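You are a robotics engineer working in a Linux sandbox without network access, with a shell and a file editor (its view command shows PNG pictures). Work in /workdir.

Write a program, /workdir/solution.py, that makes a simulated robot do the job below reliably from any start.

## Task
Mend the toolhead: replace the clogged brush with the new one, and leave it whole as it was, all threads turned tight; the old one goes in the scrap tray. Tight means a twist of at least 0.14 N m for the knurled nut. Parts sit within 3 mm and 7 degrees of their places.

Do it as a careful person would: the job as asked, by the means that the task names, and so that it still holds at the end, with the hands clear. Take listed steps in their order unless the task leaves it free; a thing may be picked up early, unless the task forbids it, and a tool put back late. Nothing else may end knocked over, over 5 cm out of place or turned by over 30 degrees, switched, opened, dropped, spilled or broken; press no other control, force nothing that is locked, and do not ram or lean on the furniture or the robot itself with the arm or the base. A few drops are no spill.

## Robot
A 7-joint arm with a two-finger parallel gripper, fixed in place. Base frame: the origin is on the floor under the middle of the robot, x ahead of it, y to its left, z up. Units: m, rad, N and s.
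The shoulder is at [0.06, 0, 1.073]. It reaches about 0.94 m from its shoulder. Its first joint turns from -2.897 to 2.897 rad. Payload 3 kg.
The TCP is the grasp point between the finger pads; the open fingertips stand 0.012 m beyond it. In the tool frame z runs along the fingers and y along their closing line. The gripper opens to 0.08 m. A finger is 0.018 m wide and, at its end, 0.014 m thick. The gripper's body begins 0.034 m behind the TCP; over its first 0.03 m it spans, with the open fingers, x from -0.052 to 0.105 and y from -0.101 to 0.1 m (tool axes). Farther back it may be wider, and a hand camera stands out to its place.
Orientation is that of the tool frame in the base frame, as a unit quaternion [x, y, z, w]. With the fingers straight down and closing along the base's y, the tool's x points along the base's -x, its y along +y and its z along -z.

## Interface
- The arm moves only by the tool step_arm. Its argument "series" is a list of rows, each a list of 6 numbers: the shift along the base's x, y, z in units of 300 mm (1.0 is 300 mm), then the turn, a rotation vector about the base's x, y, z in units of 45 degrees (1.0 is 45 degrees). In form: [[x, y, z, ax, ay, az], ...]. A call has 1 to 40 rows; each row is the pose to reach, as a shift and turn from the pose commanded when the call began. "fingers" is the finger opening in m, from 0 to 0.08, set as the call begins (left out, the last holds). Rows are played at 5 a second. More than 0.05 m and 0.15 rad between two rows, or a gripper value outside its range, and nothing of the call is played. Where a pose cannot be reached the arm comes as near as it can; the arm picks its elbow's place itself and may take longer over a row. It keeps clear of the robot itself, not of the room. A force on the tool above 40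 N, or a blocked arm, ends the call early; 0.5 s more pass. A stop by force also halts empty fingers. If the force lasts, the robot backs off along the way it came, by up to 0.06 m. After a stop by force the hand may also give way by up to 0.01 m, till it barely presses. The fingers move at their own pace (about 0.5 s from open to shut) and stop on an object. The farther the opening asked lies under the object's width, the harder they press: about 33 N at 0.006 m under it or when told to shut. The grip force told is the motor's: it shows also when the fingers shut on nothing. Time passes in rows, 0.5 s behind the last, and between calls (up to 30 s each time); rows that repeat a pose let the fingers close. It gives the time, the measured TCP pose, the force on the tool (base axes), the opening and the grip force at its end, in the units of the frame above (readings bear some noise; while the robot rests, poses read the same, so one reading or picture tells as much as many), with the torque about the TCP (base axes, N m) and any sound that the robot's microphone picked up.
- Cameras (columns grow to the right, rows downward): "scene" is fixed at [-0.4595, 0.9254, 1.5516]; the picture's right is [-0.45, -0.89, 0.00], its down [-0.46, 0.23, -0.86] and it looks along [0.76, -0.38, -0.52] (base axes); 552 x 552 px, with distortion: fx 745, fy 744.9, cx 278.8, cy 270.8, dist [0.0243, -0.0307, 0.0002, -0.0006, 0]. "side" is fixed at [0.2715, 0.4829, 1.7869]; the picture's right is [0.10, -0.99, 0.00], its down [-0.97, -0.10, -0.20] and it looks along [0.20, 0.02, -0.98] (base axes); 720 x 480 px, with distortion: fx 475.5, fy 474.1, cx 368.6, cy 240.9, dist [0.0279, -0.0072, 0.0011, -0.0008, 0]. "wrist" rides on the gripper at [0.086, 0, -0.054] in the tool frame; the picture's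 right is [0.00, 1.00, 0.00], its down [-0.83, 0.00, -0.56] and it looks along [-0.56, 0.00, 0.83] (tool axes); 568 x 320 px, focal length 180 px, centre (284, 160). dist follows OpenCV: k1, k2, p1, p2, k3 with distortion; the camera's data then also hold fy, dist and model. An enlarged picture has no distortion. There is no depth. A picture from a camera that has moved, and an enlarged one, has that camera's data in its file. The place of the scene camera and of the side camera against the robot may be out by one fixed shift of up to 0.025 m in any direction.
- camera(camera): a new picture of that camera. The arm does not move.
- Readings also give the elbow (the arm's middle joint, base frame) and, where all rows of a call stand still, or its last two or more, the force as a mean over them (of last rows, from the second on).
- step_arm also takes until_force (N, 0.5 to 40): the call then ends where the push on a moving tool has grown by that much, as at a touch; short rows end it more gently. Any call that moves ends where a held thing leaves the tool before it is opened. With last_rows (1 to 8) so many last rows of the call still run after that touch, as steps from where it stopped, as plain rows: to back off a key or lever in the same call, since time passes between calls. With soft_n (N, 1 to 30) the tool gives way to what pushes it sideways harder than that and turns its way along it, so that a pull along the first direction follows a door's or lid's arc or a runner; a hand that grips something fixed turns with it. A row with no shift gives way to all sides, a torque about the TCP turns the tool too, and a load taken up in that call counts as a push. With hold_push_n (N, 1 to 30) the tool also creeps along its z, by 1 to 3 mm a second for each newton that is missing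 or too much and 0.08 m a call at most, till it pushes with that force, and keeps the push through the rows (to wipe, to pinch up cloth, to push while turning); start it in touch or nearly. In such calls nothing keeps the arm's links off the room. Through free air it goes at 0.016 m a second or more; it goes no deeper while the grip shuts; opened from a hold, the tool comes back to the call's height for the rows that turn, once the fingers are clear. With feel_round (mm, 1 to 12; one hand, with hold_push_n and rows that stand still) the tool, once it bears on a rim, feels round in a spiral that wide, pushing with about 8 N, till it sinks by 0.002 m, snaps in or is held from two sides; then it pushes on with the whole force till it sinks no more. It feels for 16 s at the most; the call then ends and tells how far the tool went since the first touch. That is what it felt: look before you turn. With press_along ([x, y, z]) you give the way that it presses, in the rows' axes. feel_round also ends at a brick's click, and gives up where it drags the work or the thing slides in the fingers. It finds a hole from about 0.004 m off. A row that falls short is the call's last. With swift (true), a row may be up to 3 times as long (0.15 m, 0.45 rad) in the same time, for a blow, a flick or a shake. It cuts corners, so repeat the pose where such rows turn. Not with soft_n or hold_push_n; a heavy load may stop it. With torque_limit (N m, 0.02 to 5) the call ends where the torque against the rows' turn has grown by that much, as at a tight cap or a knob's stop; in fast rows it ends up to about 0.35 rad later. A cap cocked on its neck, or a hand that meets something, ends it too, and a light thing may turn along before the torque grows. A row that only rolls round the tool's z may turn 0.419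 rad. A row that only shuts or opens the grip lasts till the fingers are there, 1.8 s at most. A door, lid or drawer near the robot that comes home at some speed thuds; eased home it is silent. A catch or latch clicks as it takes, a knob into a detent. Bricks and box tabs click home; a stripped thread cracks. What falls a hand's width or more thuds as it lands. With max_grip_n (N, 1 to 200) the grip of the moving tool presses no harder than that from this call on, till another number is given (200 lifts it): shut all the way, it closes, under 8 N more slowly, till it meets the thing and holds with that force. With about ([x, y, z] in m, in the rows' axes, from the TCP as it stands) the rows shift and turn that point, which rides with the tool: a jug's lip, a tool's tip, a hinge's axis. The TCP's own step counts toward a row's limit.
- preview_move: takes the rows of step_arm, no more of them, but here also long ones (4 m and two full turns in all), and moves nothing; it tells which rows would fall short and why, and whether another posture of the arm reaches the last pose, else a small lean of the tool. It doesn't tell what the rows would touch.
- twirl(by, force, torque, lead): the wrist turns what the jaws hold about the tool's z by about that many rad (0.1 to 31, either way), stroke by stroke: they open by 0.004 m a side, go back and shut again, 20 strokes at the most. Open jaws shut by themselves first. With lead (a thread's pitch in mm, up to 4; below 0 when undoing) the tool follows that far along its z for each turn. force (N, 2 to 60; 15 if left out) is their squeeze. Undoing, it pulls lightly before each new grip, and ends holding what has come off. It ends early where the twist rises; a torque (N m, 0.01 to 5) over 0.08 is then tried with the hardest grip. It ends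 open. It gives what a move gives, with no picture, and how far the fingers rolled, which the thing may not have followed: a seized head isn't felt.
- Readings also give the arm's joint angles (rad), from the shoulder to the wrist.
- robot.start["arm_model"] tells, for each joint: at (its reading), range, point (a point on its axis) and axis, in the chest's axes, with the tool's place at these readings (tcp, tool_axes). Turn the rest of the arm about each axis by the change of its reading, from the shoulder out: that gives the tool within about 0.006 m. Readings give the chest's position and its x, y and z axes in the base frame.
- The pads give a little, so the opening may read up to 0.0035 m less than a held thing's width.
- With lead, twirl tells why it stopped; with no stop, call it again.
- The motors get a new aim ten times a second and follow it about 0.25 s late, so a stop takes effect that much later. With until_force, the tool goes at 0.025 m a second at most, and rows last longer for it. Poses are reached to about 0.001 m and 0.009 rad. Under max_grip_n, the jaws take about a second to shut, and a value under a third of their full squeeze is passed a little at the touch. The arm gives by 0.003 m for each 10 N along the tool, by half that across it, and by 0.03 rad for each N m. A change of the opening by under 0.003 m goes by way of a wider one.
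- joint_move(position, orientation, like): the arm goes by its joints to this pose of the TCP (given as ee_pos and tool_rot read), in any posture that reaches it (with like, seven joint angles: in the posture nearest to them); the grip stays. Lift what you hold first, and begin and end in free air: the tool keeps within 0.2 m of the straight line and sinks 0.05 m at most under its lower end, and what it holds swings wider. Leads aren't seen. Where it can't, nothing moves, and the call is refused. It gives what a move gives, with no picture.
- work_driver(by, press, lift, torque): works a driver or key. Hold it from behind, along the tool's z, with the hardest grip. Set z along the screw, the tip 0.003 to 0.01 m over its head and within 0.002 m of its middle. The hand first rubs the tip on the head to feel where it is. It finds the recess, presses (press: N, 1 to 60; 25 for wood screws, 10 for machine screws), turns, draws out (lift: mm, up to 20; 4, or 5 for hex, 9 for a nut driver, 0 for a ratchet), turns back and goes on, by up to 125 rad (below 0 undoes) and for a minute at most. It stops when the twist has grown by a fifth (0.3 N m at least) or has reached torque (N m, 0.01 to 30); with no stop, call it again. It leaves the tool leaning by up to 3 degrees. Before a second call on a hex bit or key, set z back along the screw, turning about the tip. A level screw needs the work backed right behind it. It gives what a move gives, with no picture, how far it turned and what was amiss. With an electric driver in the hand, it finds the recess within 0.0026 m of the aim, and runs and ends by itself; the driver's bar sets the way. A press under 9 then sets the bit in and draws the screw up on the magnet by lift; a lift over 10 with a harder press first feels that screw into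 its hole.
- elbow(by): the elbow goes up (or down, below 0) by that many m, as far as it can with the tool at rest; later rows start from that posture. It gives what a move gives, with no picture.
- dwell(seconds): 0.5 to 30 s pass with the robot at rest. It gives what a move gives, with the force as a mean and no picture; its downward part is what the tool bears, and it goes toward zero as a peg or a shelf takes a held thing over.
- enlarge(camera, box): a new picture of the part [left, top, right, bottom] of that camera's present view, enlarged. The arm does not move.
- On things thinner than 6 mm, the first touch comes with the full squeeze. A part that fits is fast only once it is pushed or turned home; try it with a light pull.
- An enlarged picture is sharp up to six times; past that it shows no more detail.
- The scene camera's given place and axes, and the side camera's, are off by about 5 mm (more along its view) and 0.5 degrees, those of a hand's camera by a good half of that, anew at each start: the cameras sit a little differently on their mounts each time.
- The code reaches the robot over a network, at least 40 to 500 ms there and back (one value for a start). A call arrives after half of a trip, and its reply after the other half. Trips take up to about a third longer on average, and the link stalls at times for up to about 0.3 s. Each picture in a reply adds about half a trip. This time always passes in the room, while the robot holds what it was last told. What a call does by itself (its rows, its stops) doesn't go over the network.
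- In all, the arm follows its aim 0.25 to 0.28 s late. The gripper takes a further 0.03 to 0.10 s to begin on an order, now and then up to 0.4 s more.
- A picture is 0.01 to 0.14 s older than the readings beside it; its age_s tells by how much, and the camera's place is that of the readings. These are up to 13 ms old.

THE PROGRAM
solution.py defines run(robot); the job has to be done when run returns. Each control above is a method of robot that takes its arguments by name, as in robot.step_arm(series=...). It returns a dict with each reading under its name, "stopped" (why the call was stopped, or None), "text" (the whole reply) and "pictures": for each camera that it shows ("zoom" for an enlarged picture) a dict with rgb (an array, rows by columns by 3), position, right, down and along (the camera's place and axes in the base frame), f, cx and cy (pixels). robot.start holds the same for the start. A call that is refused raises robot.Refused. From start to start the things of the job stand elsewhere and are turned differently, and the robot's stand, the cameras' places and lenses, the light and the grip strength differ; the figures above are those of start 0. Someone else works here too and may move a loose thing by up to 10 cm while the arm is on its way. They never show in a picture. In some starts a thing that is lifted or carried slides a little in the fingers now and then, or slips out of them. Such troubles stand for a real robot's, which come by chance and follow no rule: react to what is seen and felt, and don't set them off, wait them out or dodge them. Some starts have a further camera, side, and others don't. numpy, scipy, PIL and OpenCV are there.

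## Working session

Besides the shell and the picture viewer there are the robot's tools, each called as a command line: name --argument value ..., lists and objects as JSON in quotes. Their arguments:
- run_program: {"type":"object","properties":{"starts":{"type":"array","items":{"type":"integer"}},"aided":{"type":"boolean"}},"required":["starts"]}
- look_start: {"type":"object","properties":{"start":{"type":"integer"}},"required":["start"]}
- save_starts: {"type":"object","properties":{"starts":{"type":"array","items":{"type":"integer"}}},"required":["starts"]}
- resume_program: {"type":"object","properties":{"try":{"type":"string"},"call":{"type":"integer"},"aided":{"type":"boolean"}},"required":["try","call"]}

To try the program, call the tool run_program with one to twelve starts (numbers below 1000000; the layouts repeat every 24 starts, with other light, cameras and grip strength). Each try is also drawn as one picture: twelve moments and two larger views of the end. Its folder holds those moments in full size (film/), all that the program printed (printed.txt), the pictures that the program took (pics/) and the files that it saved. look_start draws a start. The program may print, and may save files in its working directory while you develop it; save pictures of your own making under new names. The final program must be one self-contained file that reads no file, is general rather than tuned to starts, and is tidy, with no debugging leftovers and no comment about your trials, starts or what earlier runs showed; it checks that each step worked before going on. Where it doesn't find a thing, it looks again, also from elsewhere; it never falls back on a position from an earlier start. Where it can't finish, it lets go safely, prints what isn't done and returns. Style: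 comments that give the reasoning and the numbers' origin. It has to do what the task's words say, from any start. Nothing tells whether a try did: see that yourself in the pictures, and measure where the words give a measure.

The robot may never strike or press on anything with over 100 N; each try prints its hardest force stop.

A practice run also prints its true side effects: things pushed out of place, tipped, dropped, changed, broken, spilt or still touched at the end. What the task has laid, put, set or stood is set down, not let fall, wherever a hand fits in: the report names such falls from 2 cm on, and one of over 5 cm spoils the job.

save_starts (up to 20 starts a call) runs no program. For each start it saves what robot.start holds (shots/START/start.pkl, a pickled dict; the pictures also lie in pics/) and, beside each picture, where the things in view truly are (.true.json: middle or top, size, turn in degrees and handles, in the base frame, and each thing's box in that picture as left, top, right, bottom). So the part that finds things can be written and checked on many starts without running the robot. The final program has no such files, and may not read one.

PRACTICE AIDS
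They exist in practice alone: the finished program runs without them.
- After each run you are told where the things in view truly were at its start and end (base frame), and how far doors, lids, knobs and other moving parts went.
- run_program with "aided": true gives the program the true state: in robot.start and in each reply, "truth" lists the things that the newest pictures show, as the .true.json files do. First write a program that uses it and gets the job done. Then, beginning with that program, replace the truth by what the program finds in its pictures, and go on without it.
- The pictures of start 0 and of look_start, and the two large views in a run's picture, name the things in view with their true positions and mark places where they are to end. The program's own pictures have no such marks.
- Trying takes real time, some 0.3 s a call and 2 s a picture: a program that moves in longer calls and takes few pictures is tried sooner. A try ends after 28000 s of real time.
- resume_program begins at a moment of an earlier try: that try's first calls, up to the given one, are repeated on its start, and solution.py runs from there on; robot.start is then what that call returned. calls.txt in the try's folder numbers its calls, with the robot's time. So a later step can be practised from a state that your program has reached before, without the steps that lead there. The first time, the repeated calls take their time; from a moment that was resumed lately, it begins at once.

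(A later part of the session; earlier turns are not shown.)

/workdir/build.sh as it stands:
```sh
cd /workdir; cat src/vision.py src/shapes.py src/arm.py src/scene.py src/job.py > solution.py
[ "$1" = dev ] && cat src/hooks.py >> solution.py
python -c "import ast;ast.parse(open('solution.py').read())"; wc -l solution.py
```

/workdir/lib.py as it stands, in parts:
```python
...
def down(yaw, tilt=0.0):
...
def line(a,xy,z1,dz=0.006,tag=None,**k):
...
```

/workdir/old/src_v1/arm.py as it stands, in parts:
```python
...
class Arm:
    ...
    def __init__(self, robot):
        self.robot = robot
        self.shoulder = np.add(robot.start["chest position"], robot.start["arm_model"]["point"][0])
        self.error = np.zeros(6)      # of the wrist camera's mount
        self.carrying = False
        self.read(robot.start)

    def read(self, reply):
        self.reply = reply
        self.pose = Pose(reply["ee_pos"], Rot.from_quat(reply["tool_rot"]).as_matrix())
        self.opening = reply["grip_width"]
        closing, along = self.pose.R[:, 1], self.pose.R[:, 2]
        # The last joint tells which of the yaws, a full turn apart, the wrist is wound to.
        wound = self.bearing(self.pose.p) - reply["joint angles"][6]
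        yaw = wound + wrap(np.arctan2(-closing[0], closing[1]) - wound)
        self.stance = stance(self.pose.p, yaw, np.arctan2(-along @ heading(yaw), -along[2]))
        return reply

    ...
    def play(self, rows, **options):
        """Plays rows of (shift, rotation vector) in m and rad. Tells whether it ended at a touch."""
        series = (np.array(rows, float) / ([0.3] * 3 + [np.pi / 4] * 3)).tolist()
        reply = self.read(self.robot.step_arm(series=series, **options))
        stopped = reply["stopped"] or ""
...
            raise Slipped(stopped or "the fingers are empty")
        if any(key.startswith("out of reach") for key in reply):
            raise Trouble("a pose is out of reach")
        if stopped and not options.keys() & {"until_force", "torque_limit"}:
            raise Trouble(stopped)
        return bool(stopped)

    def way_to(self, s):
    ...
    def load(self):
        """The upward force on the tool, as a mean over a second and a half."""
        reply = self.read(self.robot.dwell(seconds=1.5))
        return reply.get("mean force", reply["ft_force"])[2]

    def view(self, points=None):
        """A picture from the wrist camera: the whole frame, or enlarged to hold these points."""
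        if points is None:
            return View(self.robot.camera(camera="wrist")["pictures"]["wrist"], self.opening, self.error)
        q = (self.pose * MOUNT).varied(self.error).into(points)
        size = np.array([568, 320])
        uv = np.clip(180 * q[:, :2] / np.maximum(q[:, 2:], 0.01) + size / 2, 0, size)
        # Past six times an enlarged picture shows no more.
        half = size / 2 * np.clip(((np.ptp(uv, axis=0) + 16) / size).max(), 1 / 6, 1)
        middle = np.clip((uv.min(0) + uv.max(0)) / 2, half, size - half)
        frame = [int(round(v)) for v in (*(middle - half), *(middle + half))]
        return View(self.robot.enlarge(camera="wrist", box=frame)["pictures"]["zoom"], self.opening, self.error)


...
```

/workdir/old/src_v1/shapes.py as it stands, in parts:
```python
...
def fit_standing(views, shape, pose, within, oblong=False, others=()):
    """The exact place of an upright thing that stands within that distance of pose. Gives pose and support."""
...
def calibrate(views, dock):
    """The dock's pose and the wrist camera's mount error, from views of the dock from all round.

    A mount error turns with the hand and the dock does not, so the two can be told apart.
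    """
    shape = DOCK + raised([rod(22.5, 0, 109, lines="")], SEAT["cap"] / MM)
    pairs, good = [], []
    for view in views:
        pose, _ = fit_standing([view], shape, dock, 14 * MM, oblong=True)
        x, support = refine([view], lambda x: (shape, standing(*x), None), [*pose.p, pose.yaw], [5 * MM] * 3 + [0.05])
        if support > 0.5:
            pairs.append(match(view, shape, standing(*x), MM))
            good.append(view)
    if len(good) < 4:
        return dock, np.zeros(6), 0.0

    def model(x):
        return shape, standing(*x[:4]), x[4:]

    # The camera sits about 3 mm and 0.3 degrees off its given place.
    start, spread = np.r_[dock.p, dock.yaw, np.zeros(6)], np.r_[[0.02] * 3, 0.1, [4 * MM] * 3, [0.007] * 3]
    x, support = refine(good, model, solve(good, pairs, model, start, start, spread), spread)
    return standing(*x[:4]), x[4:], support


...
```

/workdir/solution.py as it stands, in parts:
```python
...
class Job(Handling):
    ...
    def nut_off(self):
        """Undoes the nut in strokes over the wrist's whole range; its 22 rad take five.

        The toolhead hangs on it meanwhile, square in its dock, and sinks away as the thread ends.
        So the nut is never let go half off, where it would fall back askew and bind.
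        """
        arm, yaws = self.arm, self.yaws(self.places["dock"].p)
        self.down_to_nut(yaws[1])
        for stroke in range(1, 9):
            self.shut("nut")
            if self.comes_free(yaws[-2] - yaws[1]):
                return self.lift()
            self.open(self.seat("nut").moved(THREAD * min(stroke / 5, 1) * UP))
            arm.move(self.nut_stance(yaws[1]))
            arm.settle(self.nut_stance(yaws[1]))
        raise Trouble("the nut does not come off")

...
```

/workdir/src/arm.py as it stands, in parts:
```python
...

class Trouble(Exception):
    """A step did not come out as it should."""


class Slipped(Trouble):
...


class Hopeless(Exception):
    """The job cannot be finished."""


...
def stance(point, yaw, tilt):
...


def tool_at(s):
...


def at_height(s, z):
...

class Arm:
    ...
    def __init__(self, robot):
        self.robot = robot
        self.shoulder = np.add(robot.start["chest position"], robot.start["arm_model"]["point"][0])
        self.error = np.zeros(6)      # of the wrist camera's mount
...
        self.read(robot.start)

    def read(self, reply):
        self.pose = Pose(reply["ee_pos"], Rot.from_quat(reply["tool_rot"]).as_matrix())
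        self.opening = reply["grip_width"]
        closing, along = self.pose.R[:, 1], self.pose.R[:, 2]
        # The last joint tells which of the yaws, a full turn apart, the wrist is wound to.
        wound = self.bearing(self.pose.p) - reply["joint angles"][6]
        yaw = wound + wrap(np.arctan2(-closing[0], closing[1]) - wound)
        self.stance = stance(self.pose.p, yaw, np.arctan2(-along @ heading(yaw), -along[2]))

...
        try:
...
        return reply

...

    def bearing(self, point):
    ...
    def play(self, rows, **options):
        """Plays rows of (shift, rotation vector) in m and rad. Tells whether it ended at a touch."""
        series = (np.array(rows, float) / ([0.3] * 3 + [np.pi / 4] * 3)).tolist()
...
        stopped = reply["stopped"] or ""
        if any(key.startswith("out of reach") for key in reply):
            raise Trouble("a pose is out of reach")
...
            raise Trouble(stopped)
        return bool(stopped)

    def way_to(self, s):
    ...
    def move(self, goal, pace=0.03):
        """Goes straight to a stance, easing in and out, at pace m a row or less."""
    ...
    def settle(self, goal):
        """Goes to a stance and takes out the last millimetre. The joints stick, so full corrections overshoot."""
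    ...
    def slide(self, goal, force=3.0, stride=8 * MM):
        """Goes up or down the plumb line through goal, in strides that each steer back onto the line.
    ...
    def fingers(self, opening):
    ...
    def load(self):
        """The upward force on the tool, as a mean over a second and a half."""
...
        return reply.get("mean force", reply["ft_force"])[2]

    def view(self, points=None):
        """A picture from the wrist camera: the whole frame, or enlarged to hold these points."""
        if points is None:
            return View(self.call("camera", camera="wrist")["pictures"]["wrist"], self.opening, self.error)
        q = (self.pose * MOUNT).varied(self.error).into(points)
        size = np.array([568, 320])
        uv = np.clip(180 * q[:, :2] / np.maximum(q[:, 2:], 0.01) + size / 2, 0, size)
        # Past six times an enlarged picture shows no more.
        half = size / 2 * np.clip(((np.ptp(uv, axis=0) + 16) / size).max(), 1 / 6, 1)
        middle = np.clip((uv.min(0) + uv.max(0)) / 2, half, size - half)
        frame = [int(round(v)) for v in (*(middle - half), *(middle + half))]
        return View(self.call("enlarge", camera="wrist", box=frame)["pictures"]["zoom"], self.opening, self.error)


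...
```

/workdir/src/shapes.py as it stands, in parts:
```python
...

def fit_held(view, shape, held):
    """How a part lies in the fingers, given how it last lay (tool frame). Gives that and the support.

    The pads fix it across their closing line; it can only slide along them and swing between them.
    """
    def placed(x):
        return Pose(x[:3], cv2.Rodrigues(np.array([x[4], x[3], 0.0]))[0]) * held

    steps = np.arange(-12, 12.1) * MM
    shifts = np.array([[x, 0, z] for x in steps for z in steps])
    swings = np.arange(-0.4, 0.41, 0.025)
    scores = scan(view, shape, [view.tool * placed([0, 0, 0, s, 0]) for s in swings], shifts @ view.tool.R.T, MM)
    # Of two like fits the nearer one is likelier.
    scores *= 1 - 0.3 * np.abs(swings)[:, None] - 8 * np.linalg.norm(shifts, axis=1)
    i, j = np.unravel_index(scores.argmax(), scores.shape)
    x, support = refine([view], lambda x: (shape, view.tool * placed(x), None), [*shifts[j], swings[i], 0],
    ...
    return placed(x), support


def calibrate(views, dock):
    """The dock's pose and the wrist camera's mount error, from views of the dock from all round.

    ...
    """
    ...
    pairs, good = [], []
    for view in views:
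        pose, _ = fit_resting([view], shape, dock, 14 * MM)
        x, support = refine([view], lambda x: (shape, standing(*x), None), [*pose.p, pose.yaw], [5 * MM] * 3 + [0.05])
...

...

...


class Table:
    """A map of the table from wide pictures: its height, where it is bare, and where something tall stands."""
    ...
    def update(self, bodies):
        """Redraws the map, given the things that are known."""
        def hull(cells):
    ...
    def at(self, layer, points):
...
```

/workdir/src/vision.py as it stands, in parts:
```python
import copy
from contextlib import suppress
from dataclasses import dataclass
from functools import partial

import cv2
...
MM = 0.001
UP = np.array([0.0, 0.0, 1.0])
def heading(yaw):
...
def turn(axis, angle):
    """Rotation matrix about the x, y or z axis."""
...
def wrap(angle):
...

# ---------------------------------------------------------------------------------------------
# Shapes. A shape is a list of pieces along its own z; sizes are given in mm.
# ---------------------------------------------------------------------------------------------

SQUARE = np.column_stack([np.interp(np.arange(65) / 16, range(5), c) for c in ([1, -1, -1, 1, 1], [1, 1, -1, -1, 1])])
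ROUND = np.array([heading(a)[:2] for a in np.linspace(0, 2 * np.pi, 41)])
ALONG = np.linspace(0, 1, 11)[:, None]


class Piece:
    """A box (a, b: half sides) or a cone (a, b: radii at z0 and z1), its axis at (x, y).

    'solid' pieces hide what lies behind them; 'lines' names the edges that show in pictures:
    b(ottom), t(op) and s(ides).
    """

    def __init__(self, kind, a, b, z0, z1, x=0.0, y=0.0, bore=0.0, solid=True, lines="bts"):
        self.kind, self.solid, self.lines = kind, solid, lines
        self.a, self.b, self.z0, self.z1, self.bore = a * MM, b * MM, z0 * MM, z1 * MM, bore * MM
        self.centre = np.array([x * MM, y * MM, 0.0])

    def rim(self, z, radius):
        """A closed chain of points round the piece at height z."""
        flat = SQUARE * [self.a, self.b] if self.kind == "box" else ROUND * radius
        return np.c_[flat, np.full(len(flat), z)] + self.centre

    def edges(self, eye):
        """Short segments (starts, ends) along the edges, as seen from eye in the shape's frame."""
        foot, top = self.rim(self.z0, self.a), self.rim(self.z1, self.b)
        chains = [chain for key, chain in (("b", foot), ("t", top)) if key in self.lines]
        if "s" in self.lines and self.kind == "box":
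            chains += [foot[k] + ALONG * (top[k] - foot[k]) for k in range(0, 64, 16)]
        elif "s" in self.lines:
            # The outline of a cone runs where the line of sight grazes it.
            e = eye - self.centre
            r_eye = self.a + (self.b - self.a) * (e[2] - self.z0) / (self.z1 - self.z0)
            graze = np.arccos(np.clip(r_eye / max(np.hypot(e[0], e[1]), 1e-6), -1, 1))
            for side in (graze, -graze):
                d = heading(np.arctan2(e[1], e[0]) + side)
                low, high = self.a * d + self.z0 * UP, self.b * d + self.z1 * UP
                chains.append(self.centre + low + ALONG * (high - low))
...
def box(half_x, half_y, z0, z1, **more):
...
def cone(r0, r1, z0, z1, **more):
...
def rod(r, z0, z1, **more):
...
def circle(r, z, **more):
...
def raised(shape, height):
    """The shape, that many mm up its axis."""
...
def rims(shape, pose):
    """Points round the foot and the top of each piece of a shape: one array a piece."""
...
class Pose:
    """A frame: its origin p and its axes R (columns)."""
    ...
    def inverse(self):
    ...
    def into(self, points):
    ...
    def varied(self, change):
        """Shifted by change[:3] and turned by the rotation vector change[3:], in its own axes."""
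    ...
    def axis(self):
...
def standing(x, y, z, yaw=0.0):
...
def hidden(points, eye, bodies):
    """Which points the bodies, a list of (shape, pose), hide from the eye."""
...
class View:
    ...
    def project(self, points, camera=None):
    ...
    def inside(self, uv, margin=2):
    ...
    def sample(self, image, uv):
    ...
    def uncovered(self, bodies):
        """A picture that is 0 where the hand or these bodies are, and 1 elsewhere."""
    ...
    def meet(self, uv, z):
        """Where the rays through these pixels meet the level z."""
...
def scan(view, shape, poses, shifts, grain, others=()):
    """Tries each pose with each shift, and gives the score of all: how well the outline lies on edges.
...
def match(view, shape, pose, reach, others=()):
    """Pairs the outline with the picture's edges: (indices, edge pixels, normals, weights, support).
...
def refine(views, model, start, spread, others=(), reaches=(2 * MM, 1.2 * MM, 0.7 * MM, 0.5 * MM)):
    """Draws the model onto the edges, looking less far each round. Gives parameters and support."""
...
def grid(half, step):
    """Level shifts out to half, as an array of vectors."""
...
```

View /tmp/v/a.png

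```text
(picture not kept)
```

```bash
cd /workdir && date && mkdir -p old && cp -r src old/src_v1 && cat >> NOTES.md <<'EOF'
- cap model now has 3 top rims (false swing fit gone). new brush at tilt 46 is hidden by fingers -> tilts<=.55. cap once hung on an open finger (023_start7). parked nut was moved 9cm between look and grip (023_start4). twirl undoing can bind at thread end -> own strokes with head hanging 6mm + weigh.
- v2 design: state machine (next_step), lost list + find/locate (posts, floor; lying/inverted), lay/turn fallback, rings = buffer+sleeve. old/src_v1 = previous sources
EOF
python - <<'EOF'
p='src/shapes.py'; s=open(p).read()
head='''

# ---------------------------------------------------------------------------------------------
# The things of the job. Sizes in mm, as measured on the parts; z = 0 is each one's foot.
# ---------------------------------------------------------------------------------------------

# The dock's plate and pocket, and the toolhead's black cube where it leaves the pocket.
DOCK = [box(55, 36.1, 0, 3, lines="t"), box(32, 32.1, 3, 25, lines="t"), box(22.5, 22.5, 25, 54, lines="b"),
        rod(19, 54, 62, lines=""), rod(11.7, 62, 78, lines="")]
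# The cap is clear, so its inner rims show too.
CAP = [rod(22, 0, 106.3, solid=False), cone(22, 20, 106.3, 108.8, solid=False, lines="t"),
       circle(20, 104.8), circle(19.6, 0)]
NUT = [rod(16.2, 0, 43.2, bore=6.5), circle(5.9, 43), circle(6.7, 44), circle(12.5, 0)]
# The rubber buffer and the brass sleeve are alike but for their colour.
RING = [rod(10.5, 0, 11.7, bore=5.2), circle(5.2, 0.2), circle(5.2, 11.5)]
BRUSH = [cone(1.7, 3.3, 0, 48, lines="bs"), rod(9.4, 48, 58), rod(4.1, 58, 73, lines="s"),
         cone(4.1, 3.5, 73, 88, lines="s"), cone(3.5, 2.8, 88, 110, lines="s"),
         rod(3.0, 110, 117, lines="s"), cone(3.0, 1.0, 117, 123.5, lines="s")]
BLOCK = [box(65, 25, 0, 52)]
TRAY = [box(90, 55, 0, 30, solid=False, lines="t")]

SHAPES = {"dock": DOCK, "block": BLOCK, "tray": TRAY, "cap": CAP, "nut": NUT, "buffer": RING, "sleeve": RING,
          "old brush": BRUSH, "new brush": BRUSH}
OBLONG = ("dock", "tray", "block")
RINGS = ["buffer", "sleeve"]      # from the bottom up
BRUSHES = ("old brush", "new brush")

# Height of each part's foot over the table in the whole toolhead.
SEAT = {"old brush": 30 * MM, "new brush": 30 * MM, "buffer": 88 * MM, "sleeve": 100 * MM, "nut": 72 * MM,
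        "cap": 54 * MM}
RING_SEATS = (58 * MM, 70 * MM)   # the feet of the two rings, along a brush
THREAD = 5.5 * MM                 # the nut's travel: 3.5 turns of 1.5 mm
BLOCK_HOLE = 35 * MM              # each of the block's two holes, from its middle
BLOCK_SEAT = 4 * MM               # the foot of a brush that stands in the block
FLOORS = {"tray": 4 * MM, "block": 52 * MM, "dock": 3 * MM}      # where a part may come to lie, over the table

# A fit counts if this share of the outline lies on edges. The clear cap gives 0.5 or more, the rest over 0.6.
SURE = 0.4


def top_of(shape):
    return max(piece.z1 for piece in shape)


def middle_of(shape, pose):
    return pose.out(top_of(shape) / 2 * UP)


def is_level(pose):
    """Whether a part lies, or leans far, rather than stands on either end."""
    return abs(pose.axis[2]) < 0.9


def flipped(shape, pose):
    """The pose with foot and top exchanged."""
    return pose * Pose(top_of(shape) * UP, turn("x", np.pi))


def lying(name, direction):
    """The pose of a part on its side, its middle over the origin and its top toward that direction."""
    shape = SHAPES[name]
    # A bare brush rests on its collar and its tip; the rings keep the new one about level.
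    dip = 0.11 if name == "old brush" else 0.0
    R = turn("z", direction) @ turn("y", np.pi / 2 + dip)
    return Pose(max(piece.a for piece in shape) * UP - top_of(shape) / 2 * R[:, 2], R)


def resting(name, any_way):
    """The poses in which a thing can rest on the floor at the origin: upright only, or any way."""
    if name in OBLONG:
        return [standing(0, 0, 0, yaw) for yaw in np.radians(np.arange(0, 180, 7.5))]
    poses = [] if name in BRUSHES else [standing(0, 0, 0)]
    if any_way:
        # End for end the round parts look nearly alike; a closer look settles that later.
        poses += [lying(name, d) for d in np.radians(np.arange(0, 360, 5) if name in BRUSHES else np.arange(0, 180, 10))]
    return poses


def ramp(value, none, full):
    return np.clip((value - none) / (full - none), 0, 1)


def colour(rgb, name):
    """How much each pixel has this colour (0 to 1). Ratios of channels hardly change with the light.

    Green against red is about 0.23 on the table, 0 on metal, -0.1 on wood and -0.48 on the tray;
    green against blue is about 0 on the table, 0.15 on wood, more on brass and under -0.2 on the nut.
    """
    r, g, b = np.moveaxis(rgb + 4, -1, 0)
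    green, yellow = (g - r) / (g + r), (g - b) / (g + b)
    if name == "table":
        return ramp(green, 0.05, 0.11) * ramp(yellow, -0.2, -0.14)
    if name == "metal":
        return ramp(np.abs(green), 0.09, 0.05) * ramp(yellow, 0.09, 0.05)
    if name == "wood":
        return ramp(green, -0.35, -0.27) * ramp(yellow - green, 0.04, 0.12) * ramp(yellow, 0.02, 0.07)
    if name == "brass":
        return ramp(green, -0.3, -0.2) * ramp(yellow, 0.07, 0.15)
    if name == "red":
        return ramp(green, -0.15, -0.3)
    if name == "blue":
        return ramp(yellow, -0.1, -0.2)
    if name == "pale":      # the clear cap pales the table behind it
        return ramp(green, 0.2, 0.13) * ramp(green, -0.2, -0.1)
    return np.maximum(ramp(green, 0.14, 0.06), ramp(yellow, 0.07, 0.15))      # anything but the table


def spread_over(xs, ys, zs):
    return np.array([[x, y, z] for x in xs for y in ys for z in zs], float) * MM


# Each thing's colour, and points of it that show it.
LOOKS = {"dock": ("metal", spread_over((-48, -38, 38, 48), (-28, 0, 28), (3,))),
         "tray": ("red", spread_over((-75, -25, 25, 75), (-40, 0, 40), (28,))),
         "block": ("wood", spread_over((-55, -18, 0, 18, 55), (-17, 17), (52,))),
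         "nut": ("blue", spread_over((-8, 8), (-8, 8), (8, 22, 36))),
         "cap": ("pale", spread_over((-9, 9), (-9, 9), (15, 55, 95))),
         "buffer": ("red", spread_over((-5, 5), (-5, 5), (6,))),
         "sleeve": ("brass", spread_over((-5, 5), (-5, 5), (6,))),
         "old brush": ("other", spread_over((0,), (0,), (53, 62, 70, 80, 90, 100))),
         "new brush": ("other", spread_over((0,), (0,), (53, 62, 70, 80, 90, 100)))}


def search(views, name, poses, spots, grain=4 * MM, others=()):
    """Looks for a thing in any of the poses, moved to any of the spots. Gives (score, pose); clear is about 1."""
    shape, (tint, marks) = SHAPES[name], LOOKS[name]
    masks = [view.uncovered([]) for view in views]
    paints = [colour(view.rgb, tint) * mask for view, mask in zip(views, masks)]

    def painted(points):
        """The share of the points (last axis but one) that show the colour, and the share that is in view."""
        uvs = [view.project(points) for view in views]
        seen, hits = (np.array([(view.sample(image, uv) * view.inside(uv)).mean(-1)
                                for view, image, uv in zip(views, images, uvs)]) for images in (masks, paints))
        # What is not wholly in one picture at least counts for less: a corner tells too little.
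        return hits.sum(0) / np.maximum(seen.sum(0), 0.95), seen

    best = (0.0, None)
    # The outline depends on the line of sight, so it is made anew for each 6 cm tile.
    tiles = np.floor(spots[:, :2] / 0.06) @ [1, 1000]
    for tile in np.unique(tiles):
        near = spots[tiles == tile]
        for pose in poses:
            share, seen = painted(near[:, None] + pose.out(marks))
            keep = share > 0.65
            if not keep.any():
                continue
            centre = near[keep].mean(0)
            edges = np.array([scan(view, shape, [pose.moved(centre)], near[keep] - centre, grain, others)[0]
                              for view in views])
            score = share[keep] * (edges * seen[:, keep]).sum(0) / np.maximum(seen[:, keep].sum(0), 0.95)
            if score.max() > best[0]:
                best = (score.max(), pose.moved(near[keep][score.argmax()]))
    return best


def fit_resting(views, shape, pose, within, others=(), loose=False):
    """The exact pose of a thing that rests within that distance of pose. Gives that and the support.

    Its height and lean are taken as known, unless loose; then it takes pictures from two sides.
    """
    middle = middle_of(shape, pose)

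    def placed(x):
        R = cv2.Rodrigues(np.array(x[3:], float))[0]
        return Pose(middle + x[:3] + R @ (pose.p - middle), R @ pose.R)

    grain = max(within / 8, 0.7 * MM)
    shifts = np.vstack([grid(within, grain) + z * UP for z in (np.arange(-6, 6.1, 2) * MM if loose else [0])])
    # A step of turn moves the thing's ends by about 1.5 mm.
    step = max(1.5 * MM / np.linalg.norm(np.vstack(rims(shape, pose)) - middle, axis=1).max(), 0.02)
    turnable = shape[0].kind == "box" or is_level(pose)
    yaws = step * np.arange(-5, 6) if turnable else [0]
    trials = [placed([0, 0, 0, 0, 0, yaw]) for yaw in yaws]
    scores = sum(scan(view, shape, trials, shifts, grain, others) for view in views)
    i, j = np.unravel_index(scores.argmax(), scores.shape)
    rise, lean = (3 * MM, 0.08) if loose else (0.05 * MM, 1e-6)
    x, support = refine(views, lambda x: (shape, placed(x), None), [*shifts[j], 0, 0, yaws[i]],
                        [3 * MM, 3 * MM, rise, lean, lean, 0.05 if turnable else 1e-6], others)
    return placed(x), support


def ring_colour(views, name, pose, others):
    """The share of a ring's face and side, as far as they show, that has its colour."""
    ring = RING[0]
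    points = pose.out(np.vstack([ring.rim(z * MM, r * MM) for z, r in ((0, 8), (4, 10.5), (8, 10.5), (11.7, 8))]))
    shares = []
    for view in views:
        shown = points[~hidden(points, view.camera.p, [(RING, pose), view.hand, *others])]
        if len(shown):
            shares.append(view.sample(colour(view.rgb, LOOKS[name][0]), view.project(shown)[None]).ravel())
    return np.concatenate(shares).mean() if shares else 0.0


'''
rest=s[s.index("def fit_held("):]
rest=rest.replace("fit_standing([view], shape, dock, 14 * MM, oblong=True)","fit_resting([view], shape, dock, 14 * MM)")
open(p,'w').write(head+rest)

p='src/arm.py'; s=open(p).read()
s=s.replace('''class Trouble(Exception):
    """A step did not come out as it should."""


class Slipped(Trouble):
    """The part has left the fingers."""
''','''class Trouble(Exception):
    """A step did not come out as it should."""


class Slipped(Trouble):
    """A part has left the fingers."""
''')
s=s.replace("""        self.carrying = False
        self.read(robot.start)
""","""        self.gripped = None           # the width of what is carried
        self.read(robot.start)
""")
s=s.replace("""        self.reply = reply
""","")
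s=s.replace('''        self.stance = stance(self.pose.p, yaw, np.arctan2(-along @ heading(yaw), -along[2]))
        return reply
''','''        self.stance = stance(self.pose.p, yaw, np.arctan2(-along @ heading(yaw), -along[2]))

    def call(self, control, **arguments):
        """Uses one of the robot's controls and takes in its readings."""
        try:
            reply = getattr(self.robot, control)(**arguments)
        except self.robot.Refused as refusal:
            raise Trouble(f"the robot refused: {refusal}") from refusal
        if "joint angles" in reply:
            self.read(reply)
        if self.gripped and ("left the tool" in (reply.get("stopped") or "") or self.empty()):
            raise Slipped("a part slipped from the fingers")
        return reply

    def empty(self):
        """Whether the fingers have shut further than what they carried would let them."""
        return self.opening < self.gripped - 3.5 * MM
''')
s=s.replace('''        reply = self.read(self.robot.step_arm(series=series, **options))
        stopped = reply["stopped"] or ""
        if self.carrying and ("left the tool" in stopped or self.opening < 2 * MM):
            raise Slipped(stopped or "the fingers are empty")
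        if any(key.startswith("out of reach") for key in reply):
            raise Trouble("a pose is out of reach")
        if stopped and not options.keys() & {"until_force", "torque_limit"}:
            raise Trouble(stopped)
        return bool(stopped)
''','''        reply = self.call("step_arm", series=series, **options)
        stopped = reply["stopped"] or ""
        if any(key.startswith("out of reach") for key in reply):
            raise Trouble("a pose is out of reach")
        if stopped and ("until_force" not in options or "blocked" in stopped):
            raise Trouble(stopped)
        return bool(stopped)
''')
s=s.replace("""        self.carrying = False
        self.play([np.zeros(6)] * 2, fingers=opening)""","""        self.gripped = None
        self.play([np.zeros(6)] * 2, fingers=opening)""")
s=s.replace("""        reply = self.read(self.robot.dwell(seconds=1.5))
""","""        reply = self.call("dwell", seconds=1.5)
""")
s=s.replace('self.robot.camera(camera="wrist")["pictures"]','self.call("camera", camera="wrist")["pictures"]').replace('self.robot.enlarge(camera="wrist", box=frame)["pictures"]','self.call("enlarge", camera="wrist", box=frame)["pictures"]')
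open(p,'w').write(s)
EOF
cat > src/scene.py <<'EOF'


# ---------------------------------------------------------------------------------------------
# What stands where, and how the hand gets about among it
# ---------------------------------------------------------------------------------------------

class Scene:
    def __init__(self, robot):
        self.arm = Arm(robot)
        self.table = None
        self.places = {}        # the pose of each thing that is not in the fingers
        self.lost = []          # the things whose pose is in doubt
        self.load = {}          # the parts in the fingers, each with its height along the first one
        self.held = None        # the first one's pose in the tool frame

    @property
    def name(self):
        return next(iter(self.load), None)

    @staticmethod
    def shape_of(parts):
        return [piece for name, height in parts.items() for piece in raised(SHAPES[name], height / MM)]

    def bodies(self, without=()):
        return [(SHAPES[name], pose) for name, pose in self.places.items() if name not in (*without, *self.lost)]

    def in_hand(self, tool=None):
        return [(self.shape_of(self.load), (tool or self.arm.pose) * self.held)] if self.load else []

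    def seat(self, name):
        return Pose(self.places["dock"].p + SEAT[name] * UP)

    def brush_tip(self):
        """The height of a brush's tip in the toolhead."""
        return self.seat("new brush").p[2] + top_of(BRUSH)

    def on_head(self, name):
        pose = self.places.get(name)
        return pose is not None and pose.axis[2] > 0.9 and np.hypot(*(pose.p - self.places["dock"].p)[:2]) < 0.012

    def over(self, name, points):
        """Which points lie over the floor of the tray, the top of the block or the plate of the dock."""
        piece = SHAPES[name][0]
        return (np.abs(self.places[name].into(points)[..., :2]) < [piece.a, piece.b]).all(-1)

    def floor(self, points):
        """The points, set down on whatever lies under them."""
        z = np.full(len(points), self.table.z)
        for name, height in FLOORS.items():
            z[self.over(name, points)] += height
        return np.c_[points[:, :2], z]

    def threaded(self, brush):
        """The rings that are on a brush, from its collar up."""
        if brush not in self.places:
            return []
        middles = {ring: self.places[brush].into(middle_of(RING, self.places[ring]))
                   for ring in RINGS if ring in self.places and ring not in self.lost}
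        on = [ring for ring, p in middles.items() if np.hypot(*p[:2]) < 6 * MM and 0.05 < p[2] < top_of(BRUSH)]
        return sorted(on, key=lambda ring: middles[ring][2])

    def together(self, name):
        """The things that stand on or in one another with this one, itself included."""
        here = self.places[name]
        if is_level(here):
            return [name, *self.threaded(name)]
        return [n for n, pose in self.places.items() if np.hypot(*(pose.p - here.p)[:2]) < BLOCK_HOLE + 4 * MM]

    def relocate(self, name, pose):
        """Notes a thing's new pose. What is in the block or the tray goes with it."""
        old = self.places[name]
        if name in ("block", "tray"):
            pose = standing(*pose.p, old.yaw + wrap(2 * (pose.yaw - old.yaw)) / 2)
            for part, place in self.places.items():
                if part not in OBLONG and self.over(name, middle_of(SHAPES[part], place)):
                    self.places[part] = pose * old.inverse() * place
        self.places[name] = pose
        if name in self.lost:
            self.lost.remove(name)

    def lose(self, *names):
        self.lost += [name for name in names if name not in self.lost]

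    # ----- choosing stances -----

    def swept(self, s):
        """Points on the hand and on its load."""
        return np.vstack([self.arm.hull(s), *(p for body in self.in_hand(tool_at(s)) for p in rims(*body))])

    def board_gaps(self, points):
        """The gap to the tall things (the leaflet, 0.27 m high): if they were upright, and as it leans back."""
        height = points[:, 2] - self.table.z
        gap = self.table.at(self.table.to_tall, points) + 2 * np.maximum(height - 0.27, 0)
        return gap.min(), (gap + 0.4 * height).min()

    def yaws(self, point):
        return self.arm.bearing(point) + self.arm.YAWS

    def best(self, stances, ignore):
        """Of these stances the one with most room and reach, as (cost, stance). Up to a cost of 4 it is easy."""
        arm = self.arm
        tops = np.vstack([points[::3] for body in self.bodies(ignore) for points in rims(*body)])
        best = (np.inf, None)
        for s in stances:
            slack = min(arm.slack(s), arm.slack(at_height(s, self.table.z + 0.27)))
            if slack < 0:
                continue
            points = arm.hull(s)
            upright, leaning = self.board_gaps(points)
            # The things count as columns that reach down to the table.
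            apart = points[:, None] - tops[np.hypot(*(tops - s[:3])[:, :2].T) < 0.4]
            apart[..., 2] = np.maximum(apart[..., 2], 0)
            gap = min(np.linalg.norm(apart, axis=2).min(initial=1), leaning)
            # 3 cm of room and of reach are plenty, and 1 cm over the table; then the shortest turn wins.
            lack = np.maximum([0.03 - gap, 0.3 * (0.04 - upright), 0.6 * (0.03 - slack),
                               self.table.z + 0.01 - points[:, 2].min()], 0) / 0.01
            cost = lack @ lack + 0.05 * abs(s[3] - arm.stance[3])
            if cost < best[0]:
                best = (cost, s)
        return best

    def parking(self):
        """A bare spot for the held part, in easy reach and where the hand (0.145 m round) has room to work."""
        table, arm = self.table, self.arm
        spots = table.spots((table.to_clutter > 0.04) & (table.to_edge > 0.05))
        spots = spots[np.abs(np.linalg.norm((spots - arm.shoulder)[:, :2], axis=1) - 0.56) < 0.16]
        if len(spots) == 0:
            raise Trouble("there is no room on the table")

        def nearer_than(room, point):
            return np.maximum(room - np.linalg.norm((spots - point)[:, :2], axis=1), 0)

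        tall = self.name == "cap"
        cost = np.linalg.norm(spots - self.places["dock"].p, axis=1)
        for other, pose in self.places.items():
            cost += 8 * nearer_than(0.19 if other in ("tray", "cap") else 0.21 if tall else 0.14, pose.p)
            if tall and other in OBLONG:
                # A hand that leans toward the robot has its wrist low, 0.2 m that way.
                cost += 4 * nearer_than(0.14, pose.p - 0.2 * heading(arm.bearing(pose.p)))
        cost += 5 * np.maximum(0.13 - table.at(table.to_edge, spots), 0)
        cost += 8 * np.maximum(0.15 - table.at(table.to_tall, spots), 0)
        return spots[cost.argmin()]

    def aloft(self, s):
        """The stance, raised till the hand and its load pass 2 cm over a whole toolhead."""
        return at_height(s, s[2] + self.seat("cap").p[2] + top_of(CAP) + 0.02 - self.swept(s)[:, 2].min())

    @staticmethod
    def vantage(s):
        """A leaning hand has its fingers in the camera's way, so it looks from a little behind."""
        return np.r_[s[:3] + 0.085 * np.sin(max(s[4], 0)) * heading(s[3]), s[3:]]

    def lookout(self, point, side):
        """A stance from which the camera sees the point at a slant, looking that many rad off the arm's bearing."""
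        bearing = self.arm.bearing(point)
        s = self.aloft(stance(point - 0.07 * heading(bearing + side), bearing + side, 0))
        for _ in range(40):
            if self.arm.slack(s) > 0.01 and self.board_gaps(self.swept(s))[1] > 0.03:
                break
            s[:3] -= 0.01 * heading(bearing)
        return s

    def travel(self, goal):
        """Rises, goes over everything and ends aloft over goal; nearer to the robot where need be."""
        arm = self.arm
        z = max(self.aloft(arm.stance + k * (goal - arm.stance))[2] for k in (0, 0.5, 1))
        start, end = at_height(arm.stance, max(z, arm.pose.p[2])), at_height(goal, z)
        least = min(arm.slack(start), arm.slack(end), 0.01) - MM

        def drawn_in(s, radius):
            out = (s[:3] - arm.shoulder)[:2]
            return np.r_[arm.shoulder[:2] + out * min(1, radius / np.linalg.norm(out)), s[2:]]

        def margin(route):
            steps = [a + k * (b - a) for a, b in zip(route, route[1:]) for k in np.linspace(0, 1, 13)]
            return min(min(arm.slack(s) - least, self.board_gaps(self.swept(s))[1] - 0.025, 0) for s in steps)

        for s in max(([start, drawn_in(start, r), drawn_in(end, r), end] for r in (1.0, 0.7, 0.62, 0.54)), key=margin):
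            if np.abs(s - arm.stance).max() > 4 * MM:
                arm.move(s)
        if z - self.aloft(goal)[2] > 0.02:
            arm.move(self.aloft(goal))

    def approach(self, planner):
        """Goes to look at the stance that planner gives, and plans anew while things turn out to have moved."""
        for _ in range(5):
            goal = planner()
            if goal is None:
                raise Trouble("the place is out of reach")
            self.travel(self.vantage(goal))
            if not self.glance(self.arm.view()):
                return goal
        raise Trouble("the things keep moving")

    # ----- finding and measuring things -----

    def survey(self, camera):
        """Maps the table from above and finds the dock, the tray and the block."""
        arm = self.arm
        # The fixed camera points at the work, which gives the first bearing to look in.
        eye, along = np.array(camera["position"]), np.array(camera["along"])
        ahead = arm.bearing(eye + along * (arm.shoulder[2] - 0.3 - eye[2]) / along[2])
        height = arm.shoulder[2] + 0.05
        arm.move(at_height(arm.stance, max(height, arm.pose.p[2])))
        views = []
        for bearings in ((-0.36, 0, 0.36), (0.7, 0.18, -0.18, -0.7), (-1.1, -1.5, 1.1, 1.5)):
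            for bearing in ahead + np.array(bearings):
                point = [*(arm.shoulder + 0.55 * heading(bearing))[:2], height]
                arm.move(stance(point, (ahead + bearing) / 2, 0.3), pace=0.04)
                views.append(arm.view())
            table = self.table = Table(views, arm.shoulder)
            # The things show as islands in the bare table.
            islands = table.top & (table.to_clutter < 0.012) & ndimage.binary_dilation(table.bare, iterations=16)
            self.places = {}
            for name in OBLONG:
                score, pose = search(views, name, resting(name, False), table.spots(islands), table.CELL)
                if score > 0.3:
                    self.places[name] = fit_resting(views, SHAPES[name], pose, 8 * MM)[0]
            if len(self.places) == len(OBLONG):
                return
        raise Trouble("not found on the table: " + ", ".join(n for n in OBLONG if n not in self.places))

    def measure_toolhead(self):
        """Looks at the dock from all round, which gives its place, the table's height and the camera's error."""
        arm, table, dock = self.arm, self.table, self.places["dock"]
        bearing = arm.bearing(dock.p)
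        views = []
        # Yaw, tilt and height over the table. Two heights and a strong lean pin down the camera's depth.
        for yaw, tilt, height in ((0.0, 0.0, 0.33), (-0.9, 0.0, 0.22), (0.7, 0.0, 0.22), (2.2, 0.0, 0.22),
                                  (3.1, 0.8, 0.25), (2.6, 0.3, 0.38)):
            s = self.vantage(stance(dock.p + height * UP, bearing + yaw, tilt))
            while arm.slack(s) < 0.005:
                s[:3] -= 0.01 * heading(bearing)
            arm.move(s, pace=0.04)
            views.append(arm.view(np.vstack(rims(DOCK, dock)) * 1.25 - 0.25 * dock.p))
        table.views.append(arm.view())
        dock, error, support = calibrate(views, dock)
        if support < 0.6:
            raise Trouble("the dock could not be measured")
        self.places["dock"], table.z, arm.error = dock, dock.p[2], error
        for view in table.views:
            view.camera = view.given.varied(error)
        for name in ("tray", "block"):
            rough = standing(*self.places[name].p[:2], table.z, self.places[name].yaw)
            self.places[name] = fit_resting(table.views, SHAPES[name], rough, 20 * MM)[0]
        for name in ("cap", "nut", *RINGS, "old brush"):
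            self.places[name] = self.seat(name)
        self.places["new brush"] = max(self.holes(), key=lambda hole: sum(
            scan(view, BRUSH[1:], [hole], grid(3 * MM, MM), MM).max() for view in table.views))
        table.update(self.bodies())

    def holes(self):
        """The poses of a brush that stands in either hole of the block."""
        return [Pose(self.places["block"].out([side * BLOCK_HOLE, 0, BLOCK_SEAT])) for side in (1, -1)]

    def glance(self, view):
        """Checks the loose things that stand in view, since someone may have moved them. Tells whether one has."""
        moved = False
        for name in ("block", "tray", "cap", "nut"):
            old = self.places.get(name)
            if old is None or old.axis[2] < 0.9 or old.p[2] > self.table.z + 3 * MM:
                continue
            if match(view, SHAPES[name], old, 2 * MM, self.in_hand())[4] > 0.5:
                continue
            spots = old.p + grid(0.13, 4 * MM)
            score, pose = search([view], name, resting(name, False), spots[self.table.at(self.table.to_edge, spots) > 0])
            if score < 0.3:
                continue
            pose, support = fit_resting([view], SHAPES[name], pose, 6 * MM, self.in_hand())
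            if support > 0.5:
                self.relocate(name, pose)
                moved |= np.linalg.norm(pose.p - old.p) > 5 * MM
        return moved

    def close_view(self, shape, pose, margin):
        points = np.vstack(rims(shape, pose))
        return self.arm.view(np.vstack([points + d for d in margin * np.vstack([np.eye(3), -np.eye(3)])]))

    def accept(self, name, views, pose, support, others):
        """Notes the pose if it fits the pictures; the rings must also show their colour."""
        good = support > SURE and (name not in RINGS or ring_colour(views, name, pose, others) > 0.4)
        if good:
            self.relocate(name, pose)
        return good

    def measure(self, name, within=6 * MM):
        """Measures a thing in an enlarged picture, from where the hand is. Tells whether it is there."""
        shape, pose = SHAPES[name], self.places[name]
        views, others = [self.close_view(shape, pose, 1.5 * within)], self.in_hand() + self.bodies([name])
        return self.accept(name, views, *fit_resting(views, shape, pose, within, others), others)

    def require(self, name, within=6 * MM):
        if not self.measure(name, within):
            self.lose(name)
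            raise Trouble(f"the {name} is not where it should be")

    def locate(self, name, guess):
        """Measures a thing near the guess from two sides, with its height and lean. Tells whether it is there."""
        shape, views = SHAPES[name], []
        for side in (1.0, -1.0):
            self.travel(self.lookout(middle_of(shape, guess), side))
            views.append(self.close_view(shape, guess, 15 * MM))
        others = self.in_hand() + self.bodies([name])
        guesses = [guess, flipped(shape, guess)] if name in ("cap", "nut") else [guess]
        fits = [fit_resting(views, shape, pose, 8 * MM, others, loose=name not in OBLONG) for pose in guesses]
        return self.accept(name, views, *max(fits, key=lambda fit: fit[1]), others)

    def posts(self, name):
        """The poses of a part that sits on or in another thing, wholly or partly."""
        if name in RINGS:
            starts = [self.places[brush] * Pose(RING_SEATS[0] * UP) for brush in BRUSHES if brush in self.places]
            return [(start, np.arange(0, 0.056, 2 * MM)) for start in starts]
        starts = [] if name in OBLONG else [self.seat(name)]
        if name in BRUSHES:
            # The other brush looks alike, so its place is left out.
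            taken = [pose.p for other, pose in self.places.items() if other in BRUSHES and other != name]
            starts = [start for start in starts + self.holes() if all(np.linalg.norm(start.p - p) > 0.02 for p in taken)]
        return [(start, np.arange(0, 0.012, 2 * MM)) for start in starts]

    def guesses(self, name, views, tried):
        """Where a thing may be by these pictures, the likeliest first: on a post, or loose on the table."""
        found = [search(views, name, [start], heights[:, None] * start.axis + grid(0, MM), 2 * MM, self.bodies())
                 for start, heights in self.posts(name)]
        spots = self.table.spots(self.table.top & (self.table.to_tall > 0))
        spots = spots if name in OBLONG else self.floor(spots)
        # Only spots with the thing's colour close by are worth trying, and none on its twin or tried before.
        hints = sum(view.inside(uv) * view.sample(cv2.dilate(colour(view.rgb, LOOKS[name][0]), np.ones((5, 5))), uv)
                    for view in views for uv in [view.project(spots.reshape(-1, 1, 3))]).ravel()
        twins = [middle_of(BRUSH, pose) for other, pose in self.places.items()
                 if name in BRUSHES and other in BRUSHES and other != name]
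        for point in tried + twins:
            hints[np.linalg.norm((spots - point)[:, :2], axis=1) < 0.012] = 0
        found.append(search(views, name, resting(name, True), spots[hints > 0.6], self.table.CELL, self.bodies()))
        return [pose for score, pose in sorted(found, key=lambda guess: -guess[0]) if score > 0.2][:2]

    def find(self, name):
        """Looks for a lost thing: from all sides round its last place, then to the left and to the right."""
        last, tried = self.places[name].p, []
        for aside in (0, 0.25, -0.25):
            point, views = last + aside * heading(self.arm.bearing(last) + np.pi / 2), []
            for sides in ((1.0, -0.6), (2.2, 3.1)):
                for side in sides:
                    self.travel(self.lookout(point, side))
                    views.append(self.arm.view())
                    self.glance(views[-1])
                for guess in self.guesses(name, views, tried):
                    if self.locate(name, guess):
                        return
                    tried.append(middle_of(SHAPES[name], guess))
        raise Hopeless(f"the {name} is nowhere to be seen")

    def measure_held(self):
        """Sees how the load lies in the fingers now, since it may have slid."""
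        (shape, pose), = self.in_hand()
        held, support = fit_held(self.close_view(shape, pose, 8 * MM), shape, self.held)
        if support > SURE:
            self.held = held
EOF
cat > src/job.py <<'EOF'


# ---------------------------------------------------------------------------------------------
# Taking and putting
# ---------------------------------------------------------------------------------------------

PALM = 34 * MM      # behind the TCP


@dataclass
class Grip:
    """How a part is gripped. The heights are the TCP's along the part, in mm, as it stands, lies or is upside down."""
    width: float
    opening: float
    standing: float
    lying: float
    upside_down: float = 0
    tilts: tuple = (0, 0.3, 0.55)       # for a standing part, the best first; they lean toward what is far away


GRIPS = {"cap": Grip(44 * MM, 0.07, 85, 80, 25),
         # Held by its top, so that the palm stays over the brush's tip when the nut is on its thread.
         "nut": Grip(32 * MM, 0.055, 46, 32, 6, (0, 0.3)),
         # An upright hand meets the brush's tip before it gets down to the rings; leaning 50 degrees it holds both.
         "buffer": Grip(21 * MM, 0.04, 12, 6, 0, (0.87,)),
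         "sleeve": Grip(21 * MM, 0.04, 12, 6, 0, (0.87,)),
         # Taken with the hand leaning back, it lies nearly level once the hand leans forward.
         "old brush": Grip(8 * MM, 0.03, 90, 75, tilts=(-0.78, -0.65)),
         # By the shaft above the rings, which ride on its collar.
         "new brush": Grip(7 * MM, 0.03, 99, 99)}


class Handling(Scene):
    def lean(self):
        """The hand's tilt at which the held part is upright."""
        return np.arctan2(self.held.axis[0], -self.held.axis[2])

    def grip_at(self, name, yaw, tilt):
        """The stance that grips a part, the fingertips 1.5 mm or more over what it rests on."""
        pose, grip = self.places[name], GRIPS[name]
        height = grip.lying if is_level(pose) else grip.standing if pose.axis[2] > 0 else grip.upside_down
        point = pose.out(height * MM * UP)
        if is_level(pose):      # the closing line goes square across it
            yaw += wrap(2 * (np.arctan2(pose.axis[1], pose.axis[0]) - yaw)) / 2
        lowest = self.floor(point[None])[0, 2] + (1.5 + 12 * np.cos(tilt) + 9 * abs(np.sin(tilt))) * MM
        return stance([*point[:2], max(point[2], lowest)], yaw, tilt)

    def plan_grip(self, name):
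        """The best stance to take a part with, such that it can then be put where it belongs."""
        pose, ignore = self.places[name], self.together(name)
        yaws, tilts = self.yaws(pose.p), GRIPS[name].tilts
        if is_level(pose):
            top = np.arctan2(pose.axis[1], pose.axis[0])
            along = [yaw for yaw in top + np.pi * np.arange(-2, 4) if yaws[0] <= yaw <= yaws[-1]]
            # Leaning 45 degrees toward its top, the hand stands it up by leaning as far back.
            cost, s = self.best([self.grip_at(name, yaw, 0.8) for yaw in along if np.cos(yaw - top) > 0], ignore)
            if cost < 4 and name != "old brush":
                return s
            # Else it is taken from above, and laid down again in a better place.
            return self.best([self.grip_at(name, yaw, tilt) for yaw in along for tilt in (0, 0.3, -0.15)], ignore)[1]
        if pose.axis[2] < 0 and name not in RINGS:
            tilts = (-0.6,)       # to be laid on its side first
        elif name in RINGS and not any(name in self.threaded(brush) for brush in BRUSHES):
            tilts = (0.7, 0.3, 0)      # more would bring the hand's body down on the table
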